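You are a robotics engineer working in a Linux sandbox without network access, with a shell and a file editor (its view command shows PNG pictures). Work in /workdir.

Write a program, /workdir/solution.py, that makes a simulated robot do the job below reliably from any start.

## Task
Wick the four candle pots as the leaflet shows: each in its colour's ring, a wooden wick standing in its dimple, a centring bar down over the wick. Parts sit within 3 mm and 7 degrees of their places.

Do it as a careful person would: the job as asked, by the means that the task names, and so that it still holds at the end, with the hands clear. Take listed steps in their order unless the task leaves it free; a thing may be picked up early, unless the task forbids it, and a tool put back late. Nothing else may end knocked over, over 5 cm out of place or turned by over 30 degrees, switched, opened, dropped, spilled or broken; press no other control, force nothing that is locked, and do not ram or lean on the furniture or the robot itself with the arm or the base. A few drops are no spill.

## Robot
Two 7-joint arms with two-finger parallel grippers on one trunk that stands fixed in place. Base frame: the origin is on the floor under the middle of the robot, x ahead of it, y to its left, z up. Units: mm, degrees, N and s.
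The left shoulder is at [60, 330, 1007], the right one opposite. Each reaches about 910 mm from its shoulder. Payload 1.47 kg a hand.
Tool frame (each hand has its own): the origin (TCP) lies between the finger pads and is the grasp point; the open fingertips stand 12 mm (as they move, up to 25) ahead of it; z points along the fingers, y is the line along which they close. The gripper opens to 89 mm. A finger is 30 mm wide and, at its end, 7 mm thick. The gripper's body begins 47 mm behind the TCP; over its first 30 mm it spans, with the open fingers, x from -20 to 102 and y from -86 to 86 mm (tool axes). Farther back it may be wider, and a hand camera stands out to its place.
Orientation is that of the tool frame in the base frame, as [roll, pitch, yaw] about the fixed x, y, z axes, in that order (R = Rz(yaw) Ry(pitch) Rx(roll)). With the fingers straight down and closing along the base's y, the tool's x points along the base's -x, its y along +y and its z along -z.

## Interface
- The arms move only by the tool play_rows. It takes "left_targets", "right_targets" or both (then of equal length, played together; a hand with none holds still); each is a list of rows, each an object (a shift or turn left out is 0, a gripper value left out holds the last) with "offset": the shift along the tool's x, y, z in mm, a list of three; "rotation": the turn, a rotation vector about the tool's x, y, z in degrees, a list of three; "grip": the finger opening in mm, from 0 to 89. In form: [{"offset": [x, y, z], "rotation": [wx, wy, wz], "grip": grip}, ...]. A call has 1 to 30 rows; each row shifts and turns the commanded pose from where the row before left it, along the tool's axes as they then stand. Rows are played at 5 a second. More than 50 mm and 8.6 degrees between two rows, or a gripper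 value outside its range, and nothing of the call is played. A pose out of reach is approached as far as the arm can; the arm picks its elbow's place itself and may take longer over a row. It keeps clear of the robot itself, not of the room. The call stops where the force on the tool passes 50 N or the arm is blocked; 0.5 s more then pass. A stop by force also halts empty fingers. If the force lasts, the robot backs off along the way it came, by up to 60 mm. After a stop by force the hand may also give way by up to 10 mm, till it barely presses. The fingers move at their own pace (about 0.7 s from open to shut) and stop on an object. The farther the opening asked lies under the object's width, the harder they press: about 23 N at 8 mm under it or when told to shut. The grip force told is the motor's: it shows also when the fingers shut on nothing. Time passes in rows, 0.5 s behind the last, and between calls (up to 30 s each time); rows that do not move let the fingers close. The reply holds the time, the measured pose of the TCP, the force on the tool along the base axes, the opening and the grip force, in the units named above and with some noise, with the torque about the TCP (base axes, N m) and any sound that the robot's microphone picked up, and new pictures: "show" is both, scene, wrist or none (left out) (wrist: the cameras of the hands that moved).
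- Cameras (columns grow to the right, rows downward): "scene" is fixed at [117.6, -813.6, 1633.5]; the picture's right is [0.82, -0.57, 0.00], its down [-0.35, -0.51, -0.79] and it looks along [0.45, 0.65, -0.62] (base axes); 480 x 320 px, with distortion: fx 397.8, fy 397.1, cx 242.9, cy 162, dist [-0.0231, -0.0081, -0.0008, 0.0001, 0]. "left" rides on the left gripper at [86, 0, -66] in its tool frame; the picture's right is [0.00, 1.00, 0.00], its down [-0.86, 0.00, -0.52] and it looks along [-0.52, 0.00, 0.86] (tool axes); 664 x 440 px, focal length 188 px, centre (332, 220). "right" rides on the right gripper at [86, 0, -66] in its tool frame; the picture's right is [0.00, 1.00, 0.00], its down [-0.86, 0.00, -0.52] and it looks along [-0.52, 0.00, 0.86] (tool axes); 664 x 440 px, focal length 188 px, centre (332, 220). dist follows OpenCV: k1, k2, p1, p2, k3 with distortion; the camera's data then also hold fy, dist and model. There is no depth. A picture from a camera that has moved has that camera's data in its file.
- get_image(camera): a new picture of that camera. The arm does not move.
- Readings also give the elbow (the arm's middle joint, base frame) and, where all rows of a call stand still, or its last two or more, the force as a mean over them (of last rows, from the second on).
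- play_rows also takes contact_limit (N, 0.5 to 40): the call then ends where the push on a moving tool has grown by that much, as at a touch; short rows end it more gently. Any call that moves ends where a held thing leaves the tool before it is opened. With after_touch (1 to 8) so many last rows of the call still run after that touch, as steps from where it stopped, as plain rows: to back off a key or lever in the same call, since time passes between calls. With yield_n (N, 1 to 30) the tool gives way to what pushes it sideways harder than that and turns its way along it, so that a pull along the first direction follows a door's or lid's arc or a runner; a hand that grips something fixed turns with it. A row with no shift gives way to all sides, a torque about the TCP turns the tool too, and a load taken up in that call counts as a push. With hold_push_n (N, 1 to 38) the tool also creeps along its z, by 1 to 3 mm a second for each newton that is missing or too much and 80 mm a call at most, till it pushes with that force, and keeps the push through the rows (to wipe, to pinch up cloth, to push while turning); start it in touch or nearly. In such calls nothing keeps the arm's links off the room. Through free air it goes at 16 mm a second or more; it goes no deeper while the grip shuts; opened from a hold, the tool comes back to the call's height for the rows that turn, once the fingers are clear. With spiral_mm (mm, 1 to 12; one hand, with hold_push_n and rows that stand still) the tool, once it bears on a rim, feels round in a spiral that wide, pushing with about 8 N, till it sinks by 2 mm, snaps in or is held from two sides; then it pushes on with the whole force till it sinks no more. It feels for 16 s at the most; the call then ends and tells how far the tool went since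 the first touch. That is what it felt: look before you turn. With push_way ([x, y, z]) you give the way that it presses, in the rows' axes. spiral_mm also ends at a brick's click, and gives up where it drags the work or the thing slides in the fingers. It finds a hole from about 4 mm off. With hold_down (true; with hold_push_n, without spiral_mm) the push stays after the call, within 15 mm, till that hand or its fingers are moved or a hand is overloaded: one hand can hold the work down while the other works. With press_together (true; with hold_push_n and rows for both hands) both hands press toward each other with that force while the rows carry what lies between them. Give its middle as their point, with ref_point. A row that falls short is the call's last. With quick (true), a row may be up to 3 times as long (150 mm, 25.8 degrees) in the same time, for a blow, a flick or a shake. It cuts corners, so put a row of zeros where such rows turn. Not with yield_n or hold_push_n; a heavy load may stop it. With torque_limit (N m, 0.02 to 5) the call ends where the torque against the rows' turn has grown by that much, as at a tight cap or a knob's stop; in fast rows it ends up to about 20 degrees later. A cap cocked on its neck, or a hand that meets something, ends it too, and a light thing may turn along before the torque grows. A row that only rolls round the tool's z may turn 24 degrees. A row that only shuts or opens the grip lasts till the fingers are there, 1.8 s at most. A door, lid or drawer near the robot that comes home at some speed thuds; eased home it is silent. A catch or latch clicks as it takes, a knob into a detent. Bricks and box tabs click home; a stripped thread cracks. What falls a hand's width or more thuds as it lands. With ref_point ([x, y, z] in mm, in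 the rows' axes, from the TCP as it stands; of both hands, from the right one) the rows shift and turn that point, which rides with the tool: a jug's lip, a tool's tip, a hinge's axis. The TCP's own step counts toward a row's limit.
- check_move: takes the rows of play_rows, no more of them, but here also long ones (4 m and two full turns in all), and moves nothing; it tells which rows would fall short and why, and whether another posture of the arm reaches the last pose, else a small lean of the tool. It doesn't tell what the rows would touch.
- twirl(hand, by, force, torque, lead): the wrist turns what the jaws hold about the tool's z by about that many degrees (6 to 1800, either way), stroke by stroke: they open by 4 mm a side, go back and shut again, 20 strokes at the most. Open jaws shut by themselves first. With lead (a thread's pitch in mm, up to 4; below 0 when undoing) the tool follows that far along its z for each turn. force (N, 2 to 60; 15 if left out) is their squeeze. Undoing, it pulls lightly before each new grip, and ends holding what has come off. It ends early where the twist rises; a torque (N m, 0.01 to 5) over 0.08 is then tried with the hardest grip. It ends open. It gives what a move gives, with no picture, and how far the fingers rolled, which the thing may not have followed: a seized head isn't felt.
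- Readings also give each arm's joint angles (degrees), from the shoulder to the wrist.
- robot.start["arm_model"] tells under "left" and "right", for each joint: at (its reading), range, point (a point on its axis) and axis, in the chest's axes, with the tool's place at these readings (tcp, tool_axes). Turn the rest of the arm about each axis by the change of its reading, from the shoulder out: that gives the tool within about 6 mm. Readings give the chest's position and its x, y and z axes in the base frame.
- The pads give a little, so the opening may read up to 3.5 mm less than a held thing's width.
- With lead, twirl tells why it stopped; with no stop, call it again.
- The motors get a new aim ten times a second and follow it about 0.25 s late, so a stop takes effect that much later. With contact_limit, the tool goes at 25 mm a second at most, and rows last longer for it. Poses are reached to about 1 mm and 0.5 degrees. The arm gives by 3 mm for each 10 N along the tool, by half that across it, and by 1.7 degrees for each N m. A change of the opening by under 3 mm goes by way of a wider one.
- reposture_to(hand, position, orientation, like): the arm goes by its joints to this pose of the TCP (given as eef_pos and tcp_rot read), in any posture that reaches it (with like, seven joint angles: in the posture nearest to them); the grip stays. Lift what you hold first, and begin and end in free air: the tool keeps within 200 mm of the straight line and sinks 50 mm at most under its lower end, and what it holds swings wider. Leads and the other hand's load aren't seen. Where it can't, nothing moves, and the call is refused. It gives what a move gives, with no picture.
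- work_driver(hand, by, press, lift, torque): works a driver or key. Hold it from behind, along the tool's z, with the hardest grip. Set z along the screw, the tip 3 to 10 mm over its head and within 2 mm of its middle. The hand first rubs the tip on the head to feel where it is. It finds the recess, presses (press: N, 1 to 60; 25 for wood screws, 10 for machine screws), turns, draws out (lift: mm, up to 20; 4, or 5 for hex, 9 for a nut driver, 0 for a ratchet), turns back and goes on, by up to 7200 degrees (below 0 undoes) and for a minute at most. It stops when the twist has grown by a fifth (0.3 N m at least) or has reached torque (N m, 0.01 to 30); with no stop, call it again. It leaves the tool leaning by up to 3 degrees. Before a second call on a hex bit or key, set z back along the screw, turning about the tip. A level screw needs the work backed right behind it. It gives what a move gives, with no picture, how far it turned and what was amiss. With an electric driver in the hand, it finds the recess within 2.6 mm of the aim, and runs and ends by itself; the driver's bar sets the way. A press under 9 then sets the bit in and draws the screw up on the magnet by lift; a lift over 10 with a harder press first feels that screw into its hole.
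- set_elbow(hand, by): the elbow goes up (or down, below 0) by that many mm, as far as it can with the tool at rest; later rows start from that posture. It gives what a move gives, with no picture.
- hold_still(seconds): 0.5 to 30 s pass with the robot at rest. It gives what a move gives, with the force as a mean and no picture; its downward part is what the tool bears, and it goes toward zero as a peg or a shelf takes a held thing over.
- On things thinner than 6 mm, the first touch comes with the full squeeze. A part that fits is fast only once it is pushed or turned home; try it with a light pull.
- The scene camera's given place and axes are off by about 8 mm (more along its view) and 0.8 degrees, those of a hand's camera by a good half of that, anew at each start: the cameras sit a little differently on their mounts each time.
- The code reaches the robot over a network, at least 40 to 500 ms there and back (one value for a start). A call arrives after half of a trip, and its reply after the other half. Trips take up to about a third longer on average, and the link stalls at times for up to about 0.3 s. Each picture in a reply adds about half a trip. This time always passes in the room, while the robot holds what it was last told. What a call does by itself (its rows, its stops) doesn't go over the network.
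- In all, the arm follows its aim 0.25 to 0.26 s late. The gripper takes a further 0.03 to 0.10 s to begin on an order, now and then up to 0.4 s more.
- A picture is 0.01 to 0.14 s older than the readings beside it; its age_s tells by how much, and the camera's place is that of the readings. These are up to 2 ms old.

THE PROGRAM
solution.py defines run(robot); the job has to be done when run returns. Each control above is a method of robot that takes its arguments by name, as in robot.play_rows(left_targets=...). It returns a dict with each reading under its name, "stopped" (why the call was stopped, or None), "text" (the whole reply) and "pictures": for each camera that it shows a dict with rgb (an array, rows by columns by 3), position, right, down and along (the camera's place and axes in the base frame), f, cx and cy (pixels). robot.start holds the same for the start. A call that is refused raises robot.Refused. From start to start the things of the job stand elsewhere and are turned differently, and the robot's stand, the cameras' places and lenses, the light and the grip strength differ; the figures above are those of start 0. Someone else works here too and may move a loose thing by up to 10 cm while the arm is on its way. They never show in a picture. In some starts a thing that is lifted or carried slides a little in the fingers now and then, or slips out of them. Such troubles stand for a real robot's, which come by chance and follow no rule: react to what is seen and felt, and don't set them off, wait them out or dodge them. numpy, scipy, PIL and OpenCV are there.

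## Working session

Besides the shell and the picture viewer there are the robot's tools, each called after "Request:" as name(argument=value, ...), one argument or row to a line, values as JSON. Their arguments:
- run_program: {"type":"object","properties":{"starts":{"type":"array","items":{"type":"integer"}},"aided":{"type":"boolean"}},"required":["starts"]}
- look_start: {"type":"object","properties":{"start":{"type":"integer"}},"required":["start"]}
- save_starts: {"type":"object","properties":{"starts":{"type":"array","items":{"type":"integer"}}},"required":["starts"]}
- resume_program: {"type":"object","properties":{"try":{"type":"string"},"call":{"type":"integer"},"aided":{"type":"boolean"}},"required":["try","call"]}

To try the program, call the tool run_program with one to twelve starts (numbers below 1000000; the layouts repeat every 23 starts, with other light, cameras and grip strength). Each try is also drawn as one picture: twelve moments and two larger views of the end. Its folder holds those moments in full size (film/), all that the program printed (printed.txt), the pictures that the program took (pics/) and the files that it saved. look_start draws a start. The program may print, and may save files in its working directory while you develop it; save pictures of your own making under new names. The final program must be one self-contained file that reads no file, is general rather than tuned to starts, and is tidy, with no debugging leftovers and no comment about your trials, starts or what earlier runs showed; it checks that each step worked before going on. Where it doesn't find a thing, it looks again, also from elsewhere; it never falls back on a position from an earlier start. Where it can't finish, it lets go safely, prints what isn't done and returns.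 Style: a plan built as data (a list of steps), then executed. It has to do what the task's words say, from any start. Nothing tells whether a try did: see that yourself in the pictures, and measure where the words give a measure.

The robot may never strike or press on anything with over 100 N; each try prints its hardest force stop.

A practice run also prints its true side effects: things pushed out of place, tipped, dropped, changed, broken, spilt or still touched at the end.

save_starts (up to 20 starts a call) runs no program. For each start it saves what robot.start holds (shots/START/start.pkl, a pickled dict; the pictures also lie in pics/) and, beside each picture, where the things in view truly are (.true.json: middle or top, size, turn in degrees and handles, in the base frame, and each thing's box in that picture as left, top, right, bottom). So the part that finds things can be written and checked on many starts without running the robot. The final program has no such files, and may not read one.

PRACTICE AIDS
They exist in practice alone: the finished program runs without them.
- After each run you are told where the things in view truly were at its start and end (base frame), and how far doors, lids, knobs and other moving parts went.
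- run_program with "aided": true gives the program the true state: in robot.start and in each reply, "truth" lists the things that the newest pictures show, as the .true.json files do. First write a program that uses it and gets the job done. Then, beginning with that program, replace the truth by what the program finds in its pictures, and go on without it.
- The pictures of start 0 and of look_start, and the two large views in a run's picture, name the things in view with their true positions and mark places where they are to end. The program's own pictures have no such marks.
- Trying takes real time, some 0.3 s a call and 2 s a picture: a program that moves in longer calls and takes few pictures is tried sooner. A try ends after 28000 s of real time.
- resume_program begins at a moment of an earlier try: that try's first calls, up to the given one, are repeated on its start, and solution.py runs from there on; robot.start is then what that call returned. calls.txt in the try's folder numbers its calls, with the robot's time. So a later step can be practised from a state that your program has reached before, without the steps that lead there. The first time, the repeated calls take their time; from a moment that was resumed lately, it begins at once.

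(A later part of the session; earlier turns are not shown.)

Request:
run_program(
  starts=[0],
  aided=true,
)

```text
start 0: the program ran to its end; ended at 418 s after 211 calls; force stops 0; side effects: none; picture: runs/007_start0/film.png
truly, at the start (base frame, mm): pouring rack middle [681.0, -144.0, 920.0], turned -76.0 degrees; pink candle pot middle [739.0, -397.0, 935.0], turned -99.0 degrees; wooden wick middle [544.0, -17.0, 946.0], turned -84.0 degrees; centring bar middle [536.0, 27.0, 917.0], turned 1.0 degrees; yellow candle pot middle [614.0, -539.0, 935.0], turned -66.0 degrees; wooden wick middle [531.0, -89.0, 946.0], turned -90.0 degrees; centring bar middle [620.0, 169.0, 917.0], turned -3.0 degrees; green candle pot middle [704.0, -481.0, 935.0], turned -95.0 degrees; wooden wick middle [544.0, -169.0, 946.0], turned -122.0 degrees; centring bar middle [550.0, 86.0, 917.0], turned -3.0 degrees; blue candle pot middle [620.0, -395.0, 935.0], turned -118.0 degrees; wooden wick middle [550.0, -227.0, 946.0], turned -75.0 degrees; centring bar middle [689.0, 82.0, 917.0], turned 32.0 degrees
truly, at the end (base frame, mm): pouring rack middle [681.0, -144.0, 920.0], turned -76.0 degrees; pink candle pot middle [657.0, -26.0, 947.0], turned -99.0 degrees; wooden wick middle [659.0, -34.0, 961.0], turned -94.0 degrees; centring bar middle [699.0, -267.0, 979.0], turned -75.0 degrees; yellow candle pot middle [676.0, -104.0, 947.0], turned -66.0 degrees; wooden wick middle [679.0, -113.0, 961.0], turned -96.0 degrees; centring bar middle [676.0, -102.0, 982.0], turned 102.0 degrees; green candle pot middle [695.0, -182.0, 947.0], turned -95.0 degrees; wooden wick middle [695.0, -182.0, 963.0], turned -122.0 degrees; centring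 bar middle [689.0, -184.0, 982.0], turned -78.0 degrees; blue candle pot middle [715.0, -259.0, 947.0], turned -117.0 degrees; wooden wick middle [715.0, -260.0, 963.0], turned -76.0 degrees; centring bar middle [656.0, -24.0, 982.0], turned 104.0 degrees
truly, parts that move: top wax counter drawer slides from 0 (shut) to 475 (open) mm: 0 at the start, 0 to 0 on the way, 0 at the end
 [ 0.1 -0.3  0.4] F [-0.2, 1.0, 1.4] w 20.0 20.4 str 597  ['the left forearm leant on something, up to 15 N']
 go r 396.2 [695.9  82.3 961.2] err [-8.7  0.   0.8] [ 0.1 -0.3  0.4] F [0.5, -0.6, -0.1] w 20.0 20.9 str 602  ['the left forearm leant on something, up to 12 N']
    held centring bar [-9.   0.3 23.4] [689.0, 83.0, 937.0] yaw 33.0 tilt 1
 go r 397.8 [ 695.9   82.3 1030. ] err [-9.3 -0.8  0.8] [ 0.1 -0.3  0.4] F [-0.3, 0.8, -0.2] w 20.0 20.7 str 622  ['the left forearm leant on something, up to 12 N']
 go r 400.7 [ 657.4  -28.8 1030. ] err [-9.2 -1.4  0.8] [-0.  -0.4  0.2] F [-0.8, -0.8, -0.2] w 20.0 20.1 str 626  ['the left forearm leant on something, up to 21 N']
 go r 402.1 [ 657.4  -28.8 1019.4] err [-8.4 -1.1  0.2] [-0.1 -0.4  0.5] F [0.8, -0.1, 0.2] w 20.0 20.2 str 622  ['the left forearm leant on something, up to 12 N']
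    held centring bar [-8.7  0.3 23.1] [649.0, -28.0, 995.0] yaw 105.0 tilt 0
  corr [7.82085116 1.64509663 0.        ]
 go r 403.8 [ 665.2  -27.1 1019.4] err [-8.7 -1.3  0.1] [-0.1 -0.4  0.4] F [0.0, -0.4, -0.4] w 20.0 21.0 str 630  ['the left forearm leant on something, up to 12 N']
 go r 405.4 [665.2 -27.1 986.4] err [-8.1 -1.1 29. ] [-0.  -0.3  0.5] F [0.7, 0.6, 0.3] w 20.0 20.4 str 618 stopped in row 4 (right hand): the force on the tool changed by as much as was asked; the commanded pose now lies on the ['the left forearm leant on something, up to 12 N']
    held centring bar [-9.2  0.1 22.6] [657.0, -27.0, 991.0] yaw 105.0 tilt 2
  z vs plan 21.0405082831586
 go r 407.3 [ 665.2  -27.1 1015.4] err [-8.9 -1.2  0.5] [-0.  -0.4  0.5] F [-0.2, 0.6, -0.3] w 28.5 0.0 str 628  ['the left forearm leant on something, up to 10 N']
 go r 409.6 [ 665.2  -27.1 1060.4] err [-9.1 -1.  -0.2] [-0.  -0.4  0.4] F [-0.3, -0.3, 0.6] w 28.5 0.0 str 646  ['the left forearm leant on something, up to 11 N']
    held centring bar [-29.3   0.4  72.6] [656.0, -24.0, 982.0] yaw 104.0 tilt 17
  end [656.0, -24.0, 982.0] [964.0, 999.0] 104.0 17 ring [656.8 -26.4   0. ] -76.0
 go r 413.9 [ 600. -100. 1070.] err [-7.8 -1.7 -0.5] [ 0.  -0.5  0.6] F [-0.5, 0.3, 0.4] w 28.5 0.0 str 474  ['the left forearm leant on something, up to 18 N']
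 go r 416.1 [ 600. -230. 1070.] err [-7.5 -1.1 -0.5] [-0.1 -0.4  0.4] F [-0.1, -0.5, 0.4] w 28.5 0.0 str 434  ['the left forearm leant on something, up to 15 N']
 go r 418.1 [ 450. -300. 1150.] err [-7.9 -2.4 -1.2] [-0.2 -0.6  0.6] F [0.1, 0.2, -0.6] w 28.5 0.1 str 421  ['the left forearm leant on something, up to 14 N']
```

```bash
cd /workdir; sed -n '11,140p' runs/007_start0/printed.txt | cut -c1-170
```

```text
== pot 0 [739.0, -397.0, 935.0] -99.0
  lean 25 pick 10 10.0 place 10 6.0
 go r 31.7 [ 727.2 -399.1 1030. ] err [-0.2  0.7  0.4] [0.1 0.  0.1] F [-0.6, 0.7, 0.2] w 88.5 0.1 str 546  
 go r 33.1 [ 727.2 -399.1 1002.2] err [ 0.3  0.4 -0.8] [ 0.1  0.1 -0.1] F [-0.6, -0.1, -0.8] w 70.0 0.1 str 535  
 go r 34.7 [ 737.  -397.3  987.2] err [ 0.5 -0.2 -0.8] [ 0.1  0.1 -0.1] F [0.2, -0.6, 0.8] w 70.0 0.1 str 539  
 go r 36.2 [ 736.6 -397.2  987.9] err [ 0.7 -0.2 -0.5] [ 0.1  0.1 -0.1] F [0.3, 0.7, -0.8] w 70.0 0.0 str 539  
 go r 38.6 [ 736.6 -397.2  957.9] err [-0.4 -0.1 -0.8] [ 0.1  0.1 -0.1] F [0.2, -0.2, 0.0] w 70.0 0.2 str 530  
 go r 40.5 [ 736.6 -397.2  957.9] err [-0.3 -0.1 -0.6] [0.1 0.1 0. ] F [0.8, -0.6, 0.1] w 55.7 19.7 str 530  
 go r 42.2 [ 736.6 -397.2  977.9] err [ 0.4  0.3 -0.6] [ 0.1  0.1 -0.1] F [-0.2, -0.4, -1.6] w 55.7 18.9 str 536  
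    held pink candle pot [-6.6 -0.3 21.5] [740.0, -396.0, 955.0] yaw -99.0 tilt 0
 go r 43.8 [ 736.6 -397.2 1040. ] err [ 0.6  0.1 -1.3] [ 0.1  0.1 -0.1] F [0.1, -1.0, -0.6] w 55.7 19.5 str 558  
 go r 46.6 [ 654.9  -26.7 1040. ] err [ 1.2 -1.  -0.8] [ 0.1  0.2 -0. ] F [-0.1, 1.0, -0.6] w 55.7 19.2 str 548  
 go r 48.3 [654.9 -26.7 987.2] err [-0.1 -0.7 -0.6] [ 0.1  0.1 -0.1] F [0.4, 0.0, 0.0] w 55.7 19.5 str 528  
    held pink candle pot [-6.6  0.2 21.9] [658.0, -27.0, 964.0] yaw -99.0 tilt 0
  corr [-1.17914884  0.64509663  0.        ]
 go r 50.0 [654.9 -26.  987.2] err [ 0.6 -0.4 -0.8] [ 0.1  0.1 -0.1] F [-0.4, -0.4, -1.0] w 55.7 19.2 str 528  
 go r 51.5 [654.3 -26.3 987.4] err [ 0.5 -1.  -0.4] [ 0.1  0.1 -0.1] F [0.0, -0.5, -0.6] w 55.7 19.0 str 528  
 go r 53.0 [654.3 -25.7 987. ] err [ 0.1 -0.1 -0.3] [ 0.1  0.1 -0.1] F [0.1, 0.2, 0.0] w 55.7 19.2 str 528  
 go r 55.6 [654.3 -25.7 957. ] err [ 0.1  0.  12.4] [ 0.1  0.1 -0.1] F [0.5, -1.3, 0.4] w 55.7 18.8 str 519 stopped in row 9 (right hand): the force on the tool changed b
    held pink candle pot [-7.  -0.2 21.4] [657.0, -25.0, 947.0] yaw -99.0 tilt 0
  z vs plan 4.23071169352761
 go r 57.5 [654.3 -25.7 969.4] err [0.2 0.  0. ] [ 0.1  0.1 -0.1] F [-0.8, -0.4, -0.5] w 65.2 0.0 str 522  
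 go r 59.5 [ 654.3  -25.7 1009.4] err [-0.2 -0.4  0. ] [ 0.1  0.1 -0.1] F [-0.1, 0.5, 0.5] w 65.2 0.1 str 536  
    held pink candle pot [-23.5  -0.5  57.9] [657.0, -25.0, 947.0] yaw -99.0 tilt 0
  end [657.0, -25.0, 947.0] [922.0, 972.0] -99.0 0 ring [656.8 -26.4   0. ] -76.0
== pot 1 [614.0, -539.0, 935.0] -66.0
  lean 25 pick 10 10.0 place 10 6.0
 go r 61.2 [ 654.3  -25.7 1030. ] err [-0.2 -0.4 -0.9] [0.1 0.1 0. ] F [0.3, 0.5, -0.5] w 65.2 0.0 str 544  
 go r 64.5 [ 602.2 -541.1 1030. ] err [0.4 1.5 0.9] [0.2 0.1 0.1] F [0.2, -0.2, 0.3] w 65.2 0.2 str 478  
 go r 65.9 [ 602.2 -541.1 1002.2] err [0.2 1.2 0.2] [ 0.1  0.1 -0.1] F [-0.1, 0.1, 0.0] w 70.4 0.0 str 465  
 go r 67.4 [ 612.  -539.3  987.2] err [0.3 0.8 0.8] [ 0.1  0.1 -0.1] F [-0.7, 0.3, 0.7] w 70.4 0.0 str 467  
 go r 68.9 [ 611.8 -540.2  986.3] err [-0.3  0.8  0.7] [ 0.1  0.1 -0.1] F [-0.2, 0.4, 0.5] w 70.4 0.0 str 467  
 go r 70.3 [ 612.3 -540.1  986.5] err [0.2 0.3 0.7] [ 0.1  0.1 -0.1] F [0.1, 0.3, -0.3] w 70.4 0.0 str 467  
 go r 71.8 [ 611.8 -539.7  986.5] err [0.3 1.3 0.7] [ 0.1  0.1 -0.1] F [0.0, 0.1, 0.9] w 70.4 0.0 str 467  
 go r 74.2 [ 611.8 -539.7  956.5] err [0.7 0.6 0.6] [ 0.1  0.1 -0.1] F [-0.1, -0.2, 0.7] w 70.4 0.1 str 456  
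 go r 76.6 [ 611.8 -539.7  956.5] err [0.8 0.6 0.9] [ 0.1  0.1 -0.1] F [0.0, -0.1, 0.0] w 55.4 23.2 str 456  
 go r 78.3 [ 611.8 -539.7  976.5] err [0.3 0.8 0.7] [ 0.1  0.1 -0.1] F [0.0, 0.4, -0.3] w 55.4 22.9 str 463  
    held yellow candle pot [-7.7  0.5 20.9] [614.0, -539.0, 955.0] yaw -66.0 tilt 0
 go r 79.7 [ 611.8 -539.7 1040. ] err [-0.4  0.4  0.9] [ 0.1  0.1 -0.1] F [0.5, -0.6, -1.3] w 55.4 21.9 str 489  
 go r 82.7 [ 674.2 -104.3 1040. ] err [-0.7  1.  -0.4] [ 0.1  0.1 -0.1] F [0.8, -0.1, -1.4] w 55.4 22.7 str 532  
 go r 84.4 [ 674.2 -104.3  987.2] err [-1.3  0.5 -0.1] [ 0.1  0.1 -0.1] F [0.0, 0.5, -0.6] w 55.4 22.8 str 512  
    held yellow candle pot [-7.3 -0.4 21. ] [675.0, -103.0, 965.0] yaw -66.0 tilt 0
  corr [ 1.17460281 -0.97856147  0.        ]
 go r 86.1 [ 675.5 -104.9  987.2] err [-0.8  1.4  0.6] [ 0.1  0.1 -0.1] F [-0.4, 0.6, -1.9] w 55.4 23.0 str 513  
 go r 87.6 [ 675.  -105.7  986.5] err [-0.8  0.9  0.4] [ 0.1  0.1 -0.1] F [0.5, 0.4, -1.8] w 55.4 22.6 str 512  
 go r 89.1 [ 675.  -105.2  986.7] err [-0.8  0.4  0.2] [ 0.1  0.1 -0.1] F [0.5, 0.0, -1.1] w 55.4 22.1 str 512  
 go r 91.7 [ 675.  -105.2  956.7] err [-0.3  0.5 12.8] [ 0.1  0.  -0.1] F [0.6, -0.3, 0.1] w 55.4 22.6 str 503 stopped in row 9 (right hand): the force on the tool change
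    held yellow candle pot [-8.2 -0.4 21. ] [676.0, -104.0, 947.0] yaw -66.0 tilt 0
  z vs plan 4.330711693527633
 go r 93.5 [ 675.  -105.2  969.5] err [-0.3  0.6  0. ] [ 0.1  0.  -0.1] F [0.6, 0.8, 0.5] w 64.8 0.1 str 507  
 go r 95.6 [ 675.  -105.2 1009.5] err [-1.   0.6 -0.3] [ 0.1  0.  -0.1] F [-0.2, 0.0, -0.6] w 64.8 0.1 str 520  
    held yellow candle pot [-24.4  -0.1  57.2] [676.0, -104.0, 947.0] yaw -66.0 tilt 0
  end [676.0, -104.0, 947.0] [922.0, 972.0] -66.0 0 ring [ 676.2 -104.     0. ] -76.0
== pot 2 [704.0, -481.0, 935.0] -95.0
  lean 25 pick 10 10.0 place 10 6.0
 go r 97.3 [ 675.  -105.2 1030. ] err [-0.9  0.5 -1.3] [ 0.1  0.  -0.1] F [0.0, 1.2, -0.1] w 64.8 0.1 str 528  
 go r 100.0 [ 692.2 -483.1 1030. ] err [-0.4  1.1  0. ] [0.2 0.  0.1] F [-0.4, 0.3, 0.3] w 64.8 0.1 str 532  ['the left forearm leant on something, up to 4 N']
 go r 101.5 [ 692.2 -483.1 1002.2] err [-0.4  1.1 -0.3] [ 0.1  0.  -0.1] F [-1.3, -0.8, 0.1] w 70.0 0.1 str 521  
 go r 103.0 [ 702.  -481.3  987.2] err [-0.8  0.  -0.5] [ 0.1  0.  -0.1] F [1.4, 0.5, -0.3] w 70.0 0.0 str 525  
 go r 104.4 [ 702.9 -481.4  987.6] err [-1.2  1.  -0.1] [ 0.1  0.  -0.1] F [-0.5, -0.4, 0.8] w 70.0 0.1 str 525  
 go r 105.9 [ 703.2 -482.3  987.3] err [-0.7  1.3 -0.7] [ 0.1  0.  -0.1] F [0.1, -0.1, 0.1] w 70.0 0.0 str 526  
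 go r 107.4 [ 702.7 -482.7  987.9] err [-0.6  0.8 -0.1] [ 0.1  0.  -0.1] F [-1.3, 0.1, -0.3] w 70.0 0.1 str 526  
 go r 109.8 [ 702.7 -482.7  957.9] err [-1.3  0.1 -0.5] [ 0.1  0.  -0.1] F [-0.6, -0.2, 0.4] w 70.0 0.1 str 517  
 go r 111.7 [ 702.7 -482.7  957.9] err [-1.2  0.1 -0.2] [ 0.1  0.  -0.1] F [-0.6, -0.1, -0.6] w 55.8 18.3 str 517  
 go r 113.3 [ 702.7 -482.7  977.9] err [-0.6  0.5 -0.4] [ 0.1  0.  -0.1] F [0.1, 0.7, -0.4] w 55.8 18.1 str 522  
    held green candle pot [-6.9  0.3 21.6] [705.0, -482.0, 955.0] yaw -95.0 tilt 0
 go r 114.9 [ 702.7 -482.7 1040. ] err [-0.2 -0.6 -0.7] [ 0.1  0.  -0.1] F [0.6, 0.5, -1.1] w 55.8 18.2 str 545  
 go r 117.2 [ 693.6 -181.9 1040. ] err [-0.5 -0.9 -0.2] [ 0.  -0.  -0.2] F [-0.8, 0.7, -0.3] w 55.8 18.9 str 527  
 go r 118.9 [ 693.6 -181.9  987.2] err [-0.3 -0.6  0.4] [ 0.1  0.  -0.1] F [0.0, -0.1, -0.7] w 55.8 18.9 str 507  
    held green candle pot [-7.1  0.  21.6] [696.0, -182.0, 965.0] yaw -95.0 tilt 0
  corr [-0.47164554  0.39778043  0.        ]
 go r 120.6 [ 693.8 -181.4  987.2] err [-0.5 -1.   0.5] [ 0.1  0.  -0.1] F [0.8, 0.4, -1.0] w 55.8 18.9 str 507  
 go r 122.1 [ 694.1 -180.9  987.1] err [-0.8 -0.2  0.2] [ 0.1  0.  -0.1] F [-0.3, -0.1, -1.5] w 55.8 18.1 str 508  
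 go r 123.5 [ 694.3 -181.8  987.4] err [-0.9 -0.8  0.2] [ 0.1  0.  -0.1] F [0.3, 0.0, -1.1] w 55.8 18.9 str 508  
 go r 126.2 [ 694.3 -181.8  957.4] err [-0.8 -0.1 12.4] [ 0.1 -0.1 -0.1] F [0.6, -0.8, 1.2] w 55.8 18.9 str 498 stopped in row 9 (right hand): the force on the tool chang
    held green candle pot [-7.3 -0.4 21.8] [696.0, -181.0, 947.0] yaw -95.0 tilt 0
  z vs plan 4.630711693527587
 go r 128.0 [ 694.3 -181.8  969.8] err [-0.8 -0.1  0. ] [ 0.1 -0.1 -0.1] F [-0.4, 0.4, 0.9] w 64.7 0.1 str 502  
 go r 130.1 [ 694.3 -181.8 1009.8] err [-1.4 -0.1 -0.9] [ 0.1 -0.1 -0.1] F [0.6, -0.8, -0.3] w 64.7 0.1 str 516  
    held green candle pot [-23.4  -0.3  57.4] [696.0, -181.0, 947.0] yaw -95.0 tilt 0
  end [696.0, -181.0, 947.0] [922.0, 972.0] -95.0 0 ring [ 695.5 -181.6    0. ] -76.0
== pot 3 [620.0, -395.0, 935.0] -118.0
  lean 25 pick 10 10.0 place 10 6.0
 go r 132.0 [ 694.3 -181.8 1030. ] err [-0.9 -0.  -0.1] [ 0.1 -0.1 -0.1] F [-0.1, 0.5, 0.2] w 64.7 0.1 str 524  
 go r 134.0 [ 608.2 -397.1 1030. ] err [-1.2  0.8 -1. ] [ 0.2 -0.1  0.1] F [0.4, -1.3, -1.0] w 64.7 0.0 str 440  ['the left forearm leant on something, up to 6 N']
 go r 135.5 [ 608.2 -397.1 1002.2] err [-1.2  1.1 -0.7] [ 0.2  0.  -0. ] F [-0.1, 0.3, -0.6] w 70.2 0.0 str 427  
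 go r 137.0 [ 618.  -395.3  987.2] err [-0.8  1.  -1.3] [ 0.1  0.  -0.1] F [-0.4, 0.8, 1.2] w 70.2 0.1 str 429  
 go r 138.4 [ 618.9 -396.4  988.4] err [-1.4  0.3 -0.4] [ 0.1 -0.1 -0.1] F [0.7, -0.7, 0.4] w 70.2 0.0 str 431  
 go r 139.9 [ 619.4 -395.6  987.6] err [-1.1  0.5 -0.1] [ 0.1 -0.1 -0.1] F [0.6, -0.5, 0.7] w 70.2 0.1 str 431  
 go r 142.4 [ 619.4 -395.6  957.6] err [-1.9 -0.2 -0.3] [ 0.1  0.  -0.1] F [0.5, 0.2, -1.1] w 70.2 0.0 str 420  
 go r 144.4 [ 619.4 -395.6  957.6] err [-1.9 -0.3 -0.1] [ 0.2 -0.1 -0. ] F [-0.2, -0.3, 2.0] w 55.4 18.0 str 420  
 go r 146.1 [ 619.4 -395.6  977.6] err [-1.6 -0.3  0.3] [ 0.1 -0.1 -0.1] F [0.6, -0.2, -1.1] w 55.4 18.6 str 427  
    held blue candle pot [-7.6 -0.5 21.7] [620.0, -395.0, 955.0] yaw -118.0 tilt 0
 go r 147.7 [ 619.4 -395.6 1040. ] err [-1.2 -0.7  0.1] [ 0.2  0.  -0. ] F [-0.5, 0.8, -0.8] w 55.4 18.6 str 454  
 go r 149.4 [ 712.9 -259.6 1040. ] err [-1.9 -0.6 -0.8] [ 0.1  0.  -0.1] F [0.2, 0.3, -1.4] w 55.4 18.8 str 533  ['the left forearm leant on something, up to 7 N']
 go r 151.0 [ 712.9 -259.6  987.2] err [-1.8 -0.6 -0.6] [ 0.1 -0.1 -0.1] F [0.3, 0.1, -1.1] w 55.4 18.5 str 513  
    held blue candle pot [-7.9  0.2 21.3] [713.0, -260.0, 964.0] yaw -118.0 tilt 0
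  corr [1.8821061  0.77412232 0.        ]
 go r 152.7 [ 714.8 -258.8  987.2] err [-1.9 -0.6  0.2] [ 0.1 -0.1 -0.1] F [-0.6, 0.3, -1.5] w 55.4 18.2 str 515  
 go r 155.2 [ 714.8 -258.8  957.2] err [-2.5 -0.3 12.3] [ 0.2 -0.1 -0. ] F [0.3, -0.5, 0.7] w 55.4 18.4 str 505 stopped in row 9 (right hand): the force on the tool chang
    held blue candle pot [-7.9 -0.7 21.2] [714.0, -258.0, 947.0] yaw -118.0 tilt 0
  z vs plan 4.330711693527633
 go r 157.1 [ 714.8 -258.8  969.5] err [-2.5 -0.4  0. ] [ 0.2 -0.1 -0. ] F [0.4, 0.0, 0.8] w 65.3 0.0 str 509  
 go r 159.2 [ 714.8 -258.8 1009.5] err [-2.5 -0.3  0. ] [ 0.2 -0.1 -0. ] F [-0.5, 0.4, 0.6] w 65.3 0.0 str 523  
    held blue candle pot [-24.8  -0.6  57.4] [714.0, -258.0, 947.0] yaw -118.0 tilt 0
  end [714.0, -258.0, 947.0] [922.0, 972.0] -118.0 0 ring [ 714.9 -259.2    0. ] -76.0
== wick 0 [544.0, -17.0, 946.0] -84.0
  lean 15 pick 10 10.0 place 10 -0.2
 go r 160.8 [ 714.8 -258.8 1030. ] err [-2.4 -0.4 -1.2] [ 0.2  0.  -0. ] F [0.4, 0.7, -0.7] w 64.7 0.0 str 531  
 go r 163.4 [ 524.6  -20.4 1033.1] err [-2.7 -1.   0.2] [-0.1  0.2 -0. ] F [-0.3, 0.2, -0.2] w 25.8 0.0 str 492  ['the left forearm leant on something, up to 5 N']
 go r 164.9 [ 534.4  -18.7 1018.1] err [-2.1  0.1  0.6] [-0.1  0.3 -0.1] F [0.0, -0.6, -0.7] w 25.8 0.0 str 493  ['the left forearm leant on something, up to 4 N']
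 go r 166.4 [ 536.5  -18.8 1017.6] err [-1.8 -0.   0.3] [-0.1  0.2 -0.1] F [-0.4, 0.1, 0.1] w 25.8 0.1 str 494  
 go r 168.9 [536.5 -18.8 987.6] err [-2.2 -0.3  0.5] [-0.1  0.3 -0.1] F [0.0, 0.2, 0.5] w 25.8 0.1 str 481  
 go r 170.8 [536.5 -18.8 987.6] err [-2.2 -0.3  0.7] [-0.1  0.2 -0.1] F [0.5, 0.0, 0.3] w 8.9 23.1 str 481  
 go r 172.4 [ 536.5  -18.8 1007.6] err [-2.2 -0.7  0.5] [-0.1  0.2 -0.1] F [-0.7, 1.0, 0.1] w 8.9 23.2 str 489  
    held wooden wick [-1.3  0.1 43.2] [544.0, -18.0, 966.0] yaw -84.0 tilt 0
 go r 173.9 [ 536.5  -18.8 1070. ] err [-2.2 -0.6 -0.3] [-0.1  0.3 -0.1] F [-0.2, 0.3, -0.2] w 8.9 22.9 str 521  
 go r 175.5 [ 647.2  -28.  1070. ] err [-3.  -0.8 -0.2] [-0.1  0.3 -0. ] F [0.6, 0.1, 0.4] w 8.9 22.7 str 597  ['the left forearm leant on something, up to 4 N']
 go r 177.0 [ 647.2  -28.  1056.1] err [-3.  -0.3  0.7] [-0.1  0.2 -0.1] F [0.0, 1.1, 0.3] w 8.9 23.1 str 590  
    held wooden wick [-1.2 -0.7 43.9] [654.0, -26.0, 1014.0] yaw -85.0 tilt 0
  corr [ 2.82085116 -0.35490337  0.        ]
 go r 178.6 [ 650.   -28.4 1056.1] err [-2.4 -0.3  0.4] [-0.1  0.2 -0.1] F [0.4, 0.0, -0.5] w 8.9 22.9 str 592  
 go r 180.1 [ 649.5  -28.4 1056.4] err [-2.  -0.2  0.1] [-0.1  0.2 -0.1] F [1.0, -0.2, 0.1] w 8.9 22.9 str 592  
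 go r 181.6 [ 649.   -28.4 1056.7] err [-2.5  0.3 -0.1] [-0.1  0.2 -0.1] F [-0.6, -0.6, -0.2] w 8.9 23.6 str 592  
 go r 186.5 [649.  -28.4 992.7] err [-2.7  0.  12.5] [-0.1  0.2 -0.1] F [0.9, 0.0, 0.9] w 8.9 23.3 str 565 stopped in row 20 (right hand): the force on the tool changed b
    held wooden wick [-1.1 -0.8 43.3] [656.0, -26.0, 963.0] yaw -85.0 tilt 0
  z vs plan 5.072976083606591
 go r 188.3 [ 649.   -28.4 1005.2] err [-2.7 -0.1  0.1] [-0.   0.2 -0.1] F [-0.2, -0.6, 0.5] w 16.8 0.0 str 570  
 go r 190.6 [ 649.   -28.4 1050.2] err [-3.9 -0.1  0.2] [-0.   0.2 -0.1] F [0.1, -0.5, -0.8] w 16.8 0.0 str 589  
    held wooden wick [-11.5  -0.6  87.4] [656.0, -26.0, 963.0] yaw -85.0 tilt 0
```

```bash
cd /workdir/runs/007_start0; python3 -c "
import pickle,glob
for f in sorted(glob.glob('p0*.pkl'))[::4]:
    r=pickle.load(open(f,'rb'))['reading']; print(f,r['time'],r['left_eef_pos'],r['left_elbow'],r['left_joint angles'],r['chest position'],r['chest axes'][0],r['right_elbow'])
"; sed -n '140,300p' printed.txt | grep -v "^ go" | cut -c1-170;  grep -A22 "== bar 3" printed.txt | cut -c1-150
```

```text
p000_survey.pkl 8.5 [299.7, 329.9, 1200.3] [-77.3, 369.0, 1267.8] [13.7, -38.5, -6.9, 110.4, -4.4, 107.9, -153.1] [0.0, 0.0, 1007.1] [1.0, 0.0, 0.0] [19.8, -350.0, 1301.0]
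p004_survey.pkl 19.9 [299.7, 329.9, 1200.3] [-77.3, 369.0, 1267.8] [13.7, -38.5, -6.9, 110.4, -4.4, 107.9, -153.1] [0.0, 0.0, 1007.1] [1.0, 0.0, 0.0] [102.7, -316.3, 1300.9]
p008_pot_pre.pkl 33.1 [299.7, 329.9, 1200.3] [-77.3, 369.0, 1267.8] [13.7, -38.5, -6.9, 110.4, -4.4, 107.9, -153.1] [0.0, 0.0, 1007.1] [1.0, 0.0, 0.0] [214.6, -358.8, 1258.6]
p012_pot_down.pkl 55.6 [299.7, 329.9, 1200.3] [-77.3, 369.0, 1267.8] [13.8, -38.5, -6.9, 110.4, -4.4, 107.9, -153.1] [0.0, 0.0, 1007.1] [1.0, 0.0, 0.0] [205.6, -260.1, 1257.6]
p016_pot_lift.pkl 78.3 [299.7, 329.9, 1200.3] [-77.3, 369.0, 1267.8] [13.8, -38.5, -6.9, 110.4, -4.4, 107.9, -153.1] [0.0, 0.0, 1007.1] [1.0, 0.0, 0.0] [151.6, -359.3, 1285.9]
p020_pot_pre.pkl 101.5 [299.7, 329.8, 1200.3] [-77.3, 369.0, 1267.8] [13.8, -38.5, -6.9, 110.4, -4.4, 107.9, -153.0] [0.0, 0.0, 1007.1] [1.0, 0.0, 0.0] [196.6, -367.9, 1270.3]
p024_pot_down.pkl 126.2 [299.7, 329.8, 1200.3] [-77.3, 369.0, 1267.8] [13.8, -38.5, -6.9, 110.4, -4.4, 107.9, -153.0] [0.0, 0.0, 1007.1] [1.0, 0.0, 0.0] [200.6, -301.0, 1266.4]
p028_pot_lift.pkl 146.1 [299.7, 329.7, 1200.3] [-77.3, 369.0, 1267.8] [13.8, -38.5, -6.9, 110.4, -4.4, 107.9, -153.0] [0.0, -0.1, 1007.1] [1.0, 0.0, 0.0] [124.3, -339.0, 1296.4]
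p032_wick_pre.pkl 163.4 [299.8, 329.6, 1200.1] [-77.3, 369.0, 1267.8] [13.8, -38.5, -6.9, 110.4, -4.4, 107.9, -153.0] [0.0, -0.1, 1007.1] [1.0, 0.0, 0.0] [126.1, -287.0, 1296.7]
p036_wick_down.pkl 186.5 [299.8, 329.6, 1200.2] [-77.3, 369.0, 1267.8] [13.9, -38.5, -6.9, 110.4, -4.4, 107.9, -153.0] [0.0, -0.1, 1007.1] [1.0, 0.0, 0.0] [219.1, -256.5, 1246.9]
p040_wick_lift.pkl 205.1 [299.8, 329.6, 1200.2] [-77.3, 369.0, 1267.8] [13.9, -38.5, -7.0, 110.4, -4.4, 107.9, -153.0] [0.0, -0.1, 1007.1] [1.0, 0.0, 0.0] [96.6, -309.7, 1300.9]
p044_wick_pre.pkl 227.2 [299.7, 329.6, 1200.3] [-77.3, 369.0, 1267.8] [13.9, -38.6, -7.0, 110.4, -4.5, 107.9, -153.0] [-0.1, -0.2, 1007.1] [1.0, 0.0, 0.0001] [62.4, -324.6, 1305.2]
p048_wick_down.pkl 250.5 [299.8, 329.5, 1200.2] [-77.3, 369.0, 1267.8] [13.9, -38.5, -7.0, 110.4, -4.5, 107.9, -153.0] [0.0, -0.2, 1007.1] [1.0, 0.0, 0.0] [214.6, -295.9, 1259.0]
p052_wick_lift.pkl 269.2 [299.8, 329.5, 1200.3] [-77.3, 369.0, 1267.8] [13.9, -38.6, -7.0, 110.4, -4.5, 107.9, -153.0] [0.0, -0.2, 1007.1] [1.0, 0.0, 0.0] [70.8, -327.4, 1302.1]
p056_bar_pre.pkl 293.1 [299.9, 329.4, 1200.2] [-77.3, 369.0, 1267.8] [13.9, -38.5, -7.0, 110.4, -4.5, 107.9, -153.0] [0.1, -0.2, 1007.1] [1.0, 0.0, -0.0001] [133.0, -275.2, 1289.8]
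p060_bar_down.pkl 315.4 [299.8, 329.4, 1200.3] [-77.3, 369.0, 1267.8] [13.9, -38.5, -7.0, 110.4, -4.5, 107.9, -152.9] [-0.1, -0.2, 1007.1] [1.0, 0.0, 0.0001] [280.8, -262.3, 1195.6]
p064_bar_lift.pkl 336.1 [299.9, 329.3, 1200.2] [-77.3, 369.0, 1267.8] [13.9, -38.5, -7.0, 110.4, -4.5, 107.9, -152.9] [0.0, -0.3, 1007.1] [1.0, 0.0, 0.0] [181.1, -228.9, 1260.4]
p068_bar_pre.pkl 354.9 [299.8, 329.3, 1200.3] [-77.3, 369.0, 1267.8] [14.0, -38.5, -7.0, 110.4, -4.5, 107.9, -152.9] [0.0, -0.3, 1007.1] [1.0, 0.0, 0.0] [257.0, -175.5, 1169.2]
p072_bar_down.pkl 378.6 [299.8, 329.2, 1200.3] [-77.3, 369.0, 1267.8] [14.0, -38.5, -7.0, 110.4, -4.5, 107.9, -152.9] [0.0, -0.3, 1007.1] [1.0, 0.0, 0.0] [312.4, -370.0, 1157.5]
p076_bar_lift.pkl 396.2 [299.8, 329.2, 1200.3] [-77.3, 370.6, 1268.6] [14.0, -38.5, -7.0, 110.4, -4.5, 107.9, -152.9] [0.0, -0.4, 1007.1] [1.0, 0.0, 0.0] [295.2, -265.0, 1176.2]
p080_final.pkl 413.9 [299.8, 329.1, 1200.3] [-73.2, 371.8, 1269.7] [14.0, -38.5, -7.0, 110.4, -4.5, 107.9, -152.9] [0.0, -0.4, 1007.1] [1.0, 0.0, 0.0] [101.9, -306.1, 1301.8]
    held wooden wick [-11.5  -0.6  87.4] [656.0, -26.0, 963.0] yaw -85.0 tilt 0
  end [656.0, -26.0, 963.0] [927.0, 999.0] -85.0 0 ring [656.8 -26.4   0. ] -76.0
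== wick 1 [531.0, -89.0, 946.0] -90.0
  lean 15 pick 10 10.0 place 10 -0.2
    held wooden wick [-1.6 -0.1 43.2] [531.0, -89.0, 966.0] yaw -90.0 tilt 0
    held wooden wick [-1.5 -0.4 42.6] [672.0, -103.0, 1014.0] yaw -90.0 tilt 0
  corr [ 4.17460281 -0.97856147  0.        ]
    held wooden wick [-1.8  0.4 42.5] [675.0, -105.0, 964.0] yaw -90.0 tilt 0
  z vs plan 5.472976083606568
    held wooden wick [-13.    0.3  88.5] [675.0, -105.0, 963.0] yaw -92.0 tilt 0
  end [675.0, -105.0, 963.0] [927.0, 999.0] -92.0 0 ring [ 676.2 -104.     0. ] -76.0
== wick 2 [544.0, -169.0, 946.0] -122.0
  lean 15 pick 10 10.0 place 10 -0.2
    held wooden wick [-1.2 -0.1 42.6] [544.0, -169.0, 966.0] yaw -122.0 tilt 0
    held wooden wick [-1.7 -0.5 42.6] [691.0, -181.0, 1016.0] yaw -122.0 tilt 0
  corr [ 4.52835446 -0.60221957  0.        ]
    held wooden wick [-1.  -0.3 42.3] [695.0, -182.0, 963.0] yaw -122.0 tilt 0
  z vs plan 4.072976083606591
    held wooden wick [-12.1  -0.3  85.9] [695.0, -182.0, 963.0] yaw -122.0 tilt 0
  end [695.0, -182.0, 963.0] [927.0, 999.0] -122.0 0 ring [ 695.5 -181.6    0. ] -76.0
== wick 3 [550.0, -227.0, 946.0] -75.0
  lean 15 pick 10 10.0 place 10 -0.2
    held wooden wick [-2.3  0.3 43.5] [549.0, -228.0, 966.0] yaw -75.0 tilt 0
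    held wooden wick [-2.3 -0.3 43.5] [708.0, -259.0, 1014.0] yaw -75.0 tilt 0
  corr [ 6.8821061  -0.22587768  0.        ]
    held wooden wick [-2.   0.5 42.5] [715.0, -260.0, 964.0] yaw -75.0 tilt 0
  z vs plan 5.472976083606568
    held wooden wick [-13.   -0.2  88. ] [715.0, -260.0, 963.0] yaw -73.0 tilt 0
  end [715.0, -260.0, 963.0] [927.0, 999.0] -73.0 0 ring [ 714.9 -259.2    0. ] -76.0
== bar 3 [536.0, 27.0, 917.0] 1.0
  lean 25 pick 1.0 9.9 place -76.0 5.1
    held centring bar [-8.2  0.3 23.5] [537.0, 26.0, 936.0] yaw 1.0 tilt 0
    held centring bar [-8.4 -0.1 22.5] [708.0, -259.0, 1001.0] yaw -76.0 tilt 0
  corr [ 6.8821061  -0.22587768  0.        ]
  MOVED wooden wick [715.0, -260.0, 963.0] [719.0, -260.0, 964.0] -75.0 6 t 315.4
    held centring bar [-8.  -0.5 22.9] [716.0, -260.0, 1001.0] yaw -76.0 tilt 1
  z vs plan 30.84050828315867
  MOVED wooden wick [719.0, -260.0, 964.0] [715.0, -260.0, 963.0] -76.0 0 t 319.6
    held centring bar [-34.8  17.4  83.6] [699.0, -267.0, 979.0] yaw -75.0 tilt 180
  end [699.0, -267.0, 979.0] [972.0, 986.0] -75.0 180 ring [ 714.9 -259.2    0. ] -76.0
== bar 2 [550.0, 86.0, 917.0] -3.0
  lean 25 pick -3.0 9.9 place -76.0 5.1
    held centring bar [-7.2  0.6 23.4] [550.0, 86.0, 938.0] yaw -3.0 tilt 0
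    held centring bar [-7.4  0.1 23.9] [689.0, -183.0, 1000.0] yaw -76.0 tilt 1
  corr [6.52835446 1.39778043 0.        ]
  MOVED wooden wick [695.0, -182.0, 963.0] [699.0, -181.0, 964.0] -122.0 6 t 344.9
    held centring bar [-7.8 -0.  23.2] [696.0, -181.0, 1001.0] yaw -76.0 tilt 1
  z vs plan 30.94050828315858
  MOVED wooden wick [699.0, -181.0, 964.0] [695.0, -182.0, 963.0] -122.0 0 t 349.9
    held centring bar [-33.2   6.2  81.3] [689.0, -184.0, 982.0] yaw -78.0 tilt 90
  end [689.0, -184.0, 982.0] [972.0, 992.0] -78.0 90 ring [ 695.5 -181.6    0. ] -76.0
== bar 1 [620.0, 169.0, 917.0] -3.0
  lean 25 pick -3.0 9.9 place 104.0 5.1
    held centring bar [-7.5 -0.5 24.4] [620.0, 169.0, 937.0] yaw -3.0 tilt 0
  MOVED wooden wick [675.0, -105.0, 963.0] [679.0, -114.0, 962.0] -95.0 43 t 375.4
  MOVED wooden wick [656.0, -26.0, 963.0] [660.0, -38.0, 963.0] -93.0 38 t 375.4
    held centring bar [-7.1  0.1 24.5] [669.0, -103.0, 993.0] yaw 104.0 tilt 1
  corr [ 7.17460281 -0.97856147  0.        ]
    held centring bar [-6.9  0.2 23.8] [676.0, -105.0, 991.0] yaw 104.0 tilt 2
  z vs plan 21.140508283158624
    held centring bar [-28.5   1.2  74.2] [676.0, -102.0, 982.0] yaw 102.0 tilt 17
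  end [676.0, -102.0, 982.0] [964.0, 999.0] 102.0 17 ring [ 676.2 -104.     0. ] -76.0
== bar 0 [689.0, 82.0, 917.0] 32.0
== bar 3 [536.0, 27.0, 917.0] 1.0
  lean 25 pick 1.0 9.9 place -76.0 5.1
 go r 291.6 [ 523.5   26.8 1030. ] err [-6.9 -1.8  1.3] [-0.3 -0.  -0. ] F [-0.2, -0.3, 0.0] w 16.8 0.1 str 486  ['the left forearm leant on something
 go r 293.1 [523.5  26.8 986.4] err [-7.8 -1.4  1.6] [-0.3  0.1  0.2] F [0.0, 0.2, -0.6] w 35.5 0.0 str 468  ['the left forearm leant on something, up
 go r 294.6 [533.5  27.  971.4] err [-6.8 -1.2  1.2] [-0.  0. -0.] F [-0.5, -0.6, -1.2] w 35.5 0.1 str 469  ['the left forearm leant on something, up 
 go r 296.0 [540.3  28.1 970.1] err [-7.8 -1.4  1.7] [-0.  0. -0.] F [0.6, -0.5, 0.3] w 35.5 0.1 str 474  ['the left forearm leant on something, up to
 go r 297.5 [541.3  28.4 969.7] err [-7.7 -0.7  1.1] [-0.  0. -0.] F [0.0, -0.1, -0.6] w 35.5 0.0 str 475  ['the left forearm leant on something, up t
 go r 299.0 [541.2  27.6 970.2] err [-6.7 -0.5  0.6] [-0.  0. -0.] F [0.3, 0.6, 0.0] w 35.5 0.2 str 475  ['the left forearm leant on something, up to 
 go r 301.5 [541.2  27.6 940.2] err [-7.  -0.9  1.1] [-0.  0. -0.] F [0.4, -0.2, 0.5] w 35.5 0.0 str 465  ['the left forearm leant on something, up to
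 go r 303.3 [541.2  27.6 940.2] err [-6.9 -1.1  1.2] [-0.  0. -0.] F [-0.1, -0.4, 0.2] w 20.0 20.4 str 465  ['the left forearm leant on something, up 
 go r 305.0 [541.2  27.6 960.2] err [-6.7 -1.3  0.6] [-0.  0. -0.] F [0.8, 0.5, -0.8] w 20.0 20.1 str 471  ['the left forearm leant on something, up t
    held centring bar [-8.2  0.3 23.5] [537.0, 26.0, 936.0] yaw 1.0 tilt 0
 go r 306.4 [ 541.2   27.6 1030. ] err [-7.5 -0.9  1. ] [-0.   0.1  0.1] F [0.1, 0.4, 0.3] w 20.0 19.9 str 498  ['the left forearm leant on something,
 go r 309.4 [ 714.3 -256.8 1030. ] err [-7.5 -0.5  0.5] [-0.   0.2  0.1] F [0.3, -0.5, -0.7] w 20.0 20.3 str 626  ['the left forearm leant on somethin
 go r 310.9 [ 714.3 -256.8 1019.4] err [-7.  -0.4  5.6] [-0.  -0.3  0.1] F [-0.8, 0.2, 6.8] w 20.0 20.4 str 622  ['the left forearm leant on something
    held centring bar [-8.4 -0.1 22.5] [708.0, -259.0, 1001.0] yaw -76.0 tilt 0
  corr [ 6.8821061  -0.22587768  0.        ]
 go r 312.5 [ 721.2 -257.  1019.4] err [-7.4  0.1  5.5] [ 0.1 -0.3  0.2] F [-0.5, 0.3, 5.6] w 20.0 20.3 str 628  ['the left forearm leant on something
 go r 314.0 [ 721.5 -257.6 1019.5] err [-7.3  0.2  5.4] [ 0.1 -0.3  0.2] F [-0.7, 0.4, 5.3] w 20.0 20.8 str 628  ['the left forearm leant on something
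 go r 315.4 [ 721.5 -257.6  986.5] err [-6.6 -0.2 38.7] [ 0.  -0.1  0.2] F [0.4, 0.1, 0.7] w 20.0 19.8 str 617 stopped in row 3 (right hand): the forc
  MOVED wooden wick [715.0, -260.0, 963.0] [719.0, -260.0, 964.0] -75.0 6 t 315.4
    held centring bar [-8.  -0.5 22.9] [716.0, -260.0, 1001.0] yaw -76.0 tilt 1
  z vs plan 30.84050828315867
```

View /workdir/runs/007_start0/film.png

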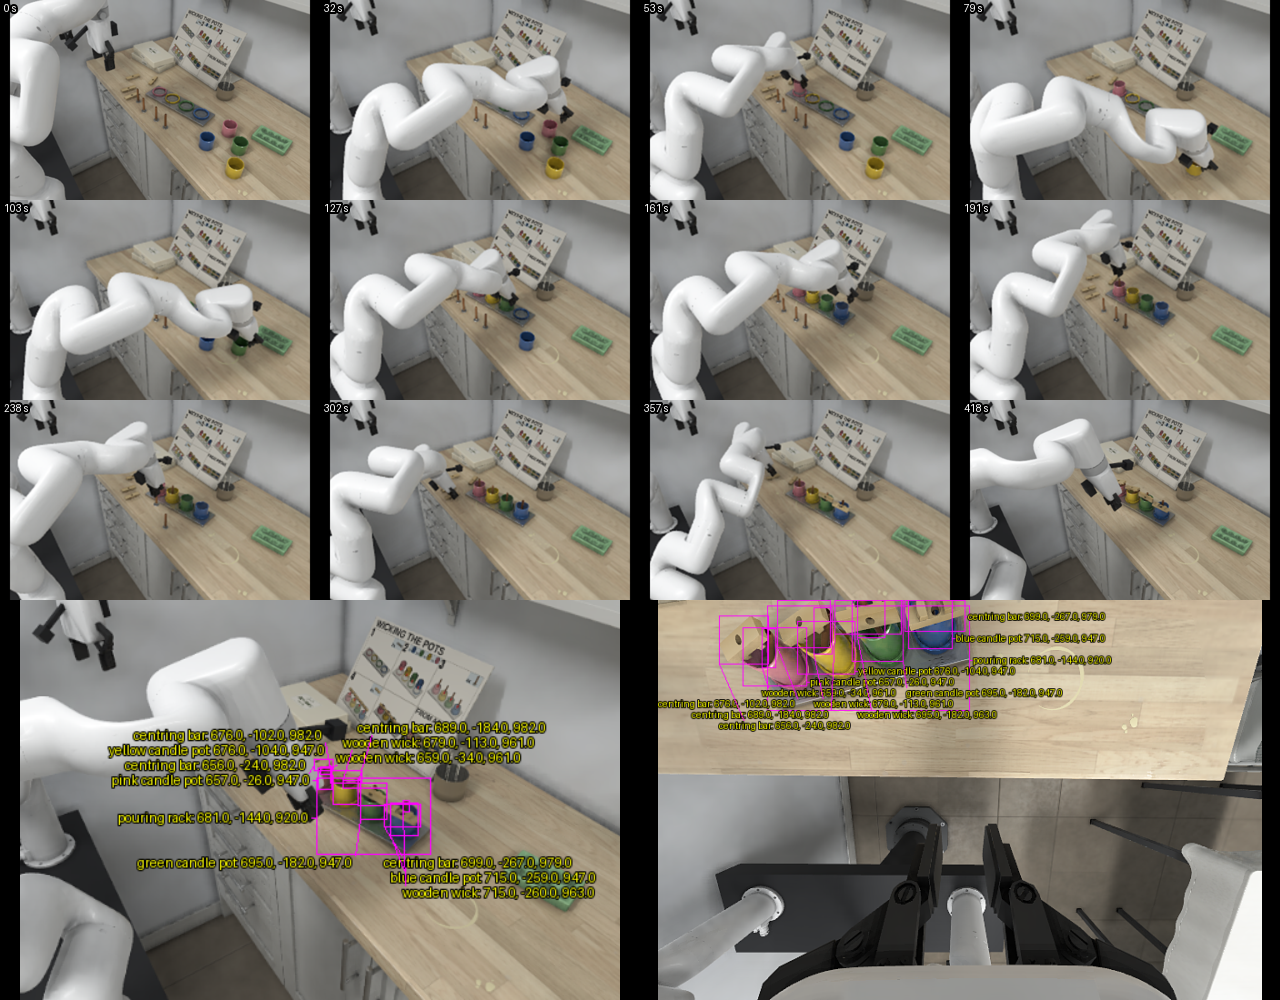

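```bash
cd /workdir; cat > dev/wall.py <<'E'
import pickle, numpy as np, cv2, sys
ims=[]
for s in (0,2,4,8,13,18,10,21):
    d=pickle.load(open(f'shots/{s}/start.pkl','rb')); p=d['pictures']['left']
    xs=np.arange(1000,300,-2.0); ys=np.arange(700,-100,-2.0)
    X,Y=np.meshgrid(xs,ys,indexing='ij'); P=np.stack([X,Y,X*0+910],-1)-p['position']
    z=P@p['along']; u=P@p['right']/z*188+332; v=P@p['down']/z*188+220
    im=cv2.remap(p['rgb'][:,:,::-1].copy(),u.astype('f'),v.astype('f'),cv2.INTER_CUBIC)
    for x in range(400,1001,100):
        for y in range(0,701,100): cv2.circle(im,(int((700-y)/2),int((1000-x)/2)),1,(0,0,255),-1)
    for y in range(0,701,100): cv2.putText(im,str(y),(int((700-y)/2)-10,340),0,0.35,(0,0,255),1)
    ims.append(im); print(s,d['left_elbow'],d['left_joint angles'])
cv2.imwrite('m.png',np.vstack([np.hstack(ims[:4]),np.hstack(ims[4:])]))
E
python3 dev/wall.py; cd runs/007_start0; python3 -c "
import pickle,glob,cv2,numpy as np
fs=['p008_pot_pre','p009_pot_at','p010_pot_lift','p017_pot_hover','p018_pot_down','p019_pot_done','p032_wick_pre','p033_wick_at','p034_wick_lift','p041_wick_hover','p042_wick_down','p043_wick_done']
ims=[cv2.resize(pickle.load(open(f+'.pkl','rb'))['rgb'][150:410,182:482,::-1],None,fx=1.5,fy=1.5,interpolation=cv2.INTER_CUBIC) for f in fs]
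cv2.imwrite('/workdir/m2.png',np.vstack([np.hstack(ims[i*3:i*3+3]) for i in range(4)]))"
```

```text
0 [-20.4, 355.8, 1294.5] [20.8, -26.5, 3.5, 105.2, 1.6, 101.2, -155.7]
2 [-38.6, 351.8, 1288.5] [16.1, -30.0, 6.4, 114.6, 3.2, 95.2, -158.1]
4 [-25.5, 358.6, 1294.3] [19.6, -27.5, 4.5, 108.8, 2.1, 98.6, -156.1]
8 [-5.3, 372.7, 1294.8] [31.8, -25.3, -2.3, 110.5, -1.0, 94.7, -150.3]
13 [64.7, 381.5, 1303.8] [67.7, -18.2, -26.1, 96.3, -8.0, 100.0, -138.6]
18 [47.3, 379.7, 1299.8] [56.4, -19.2, -18.7, 92.4, -6.3, 105.7, -143.0]
10 [-30.0, 366.5, 1288.8] [24.3, -29.2, 1.2, 114.0, 0.6, 95.1, -154.6]
21 [6.9, 372.7, 1297.8] [33.4, -23.3, -4.9, 95.0, -2.0, 108.2, -151.8]
```

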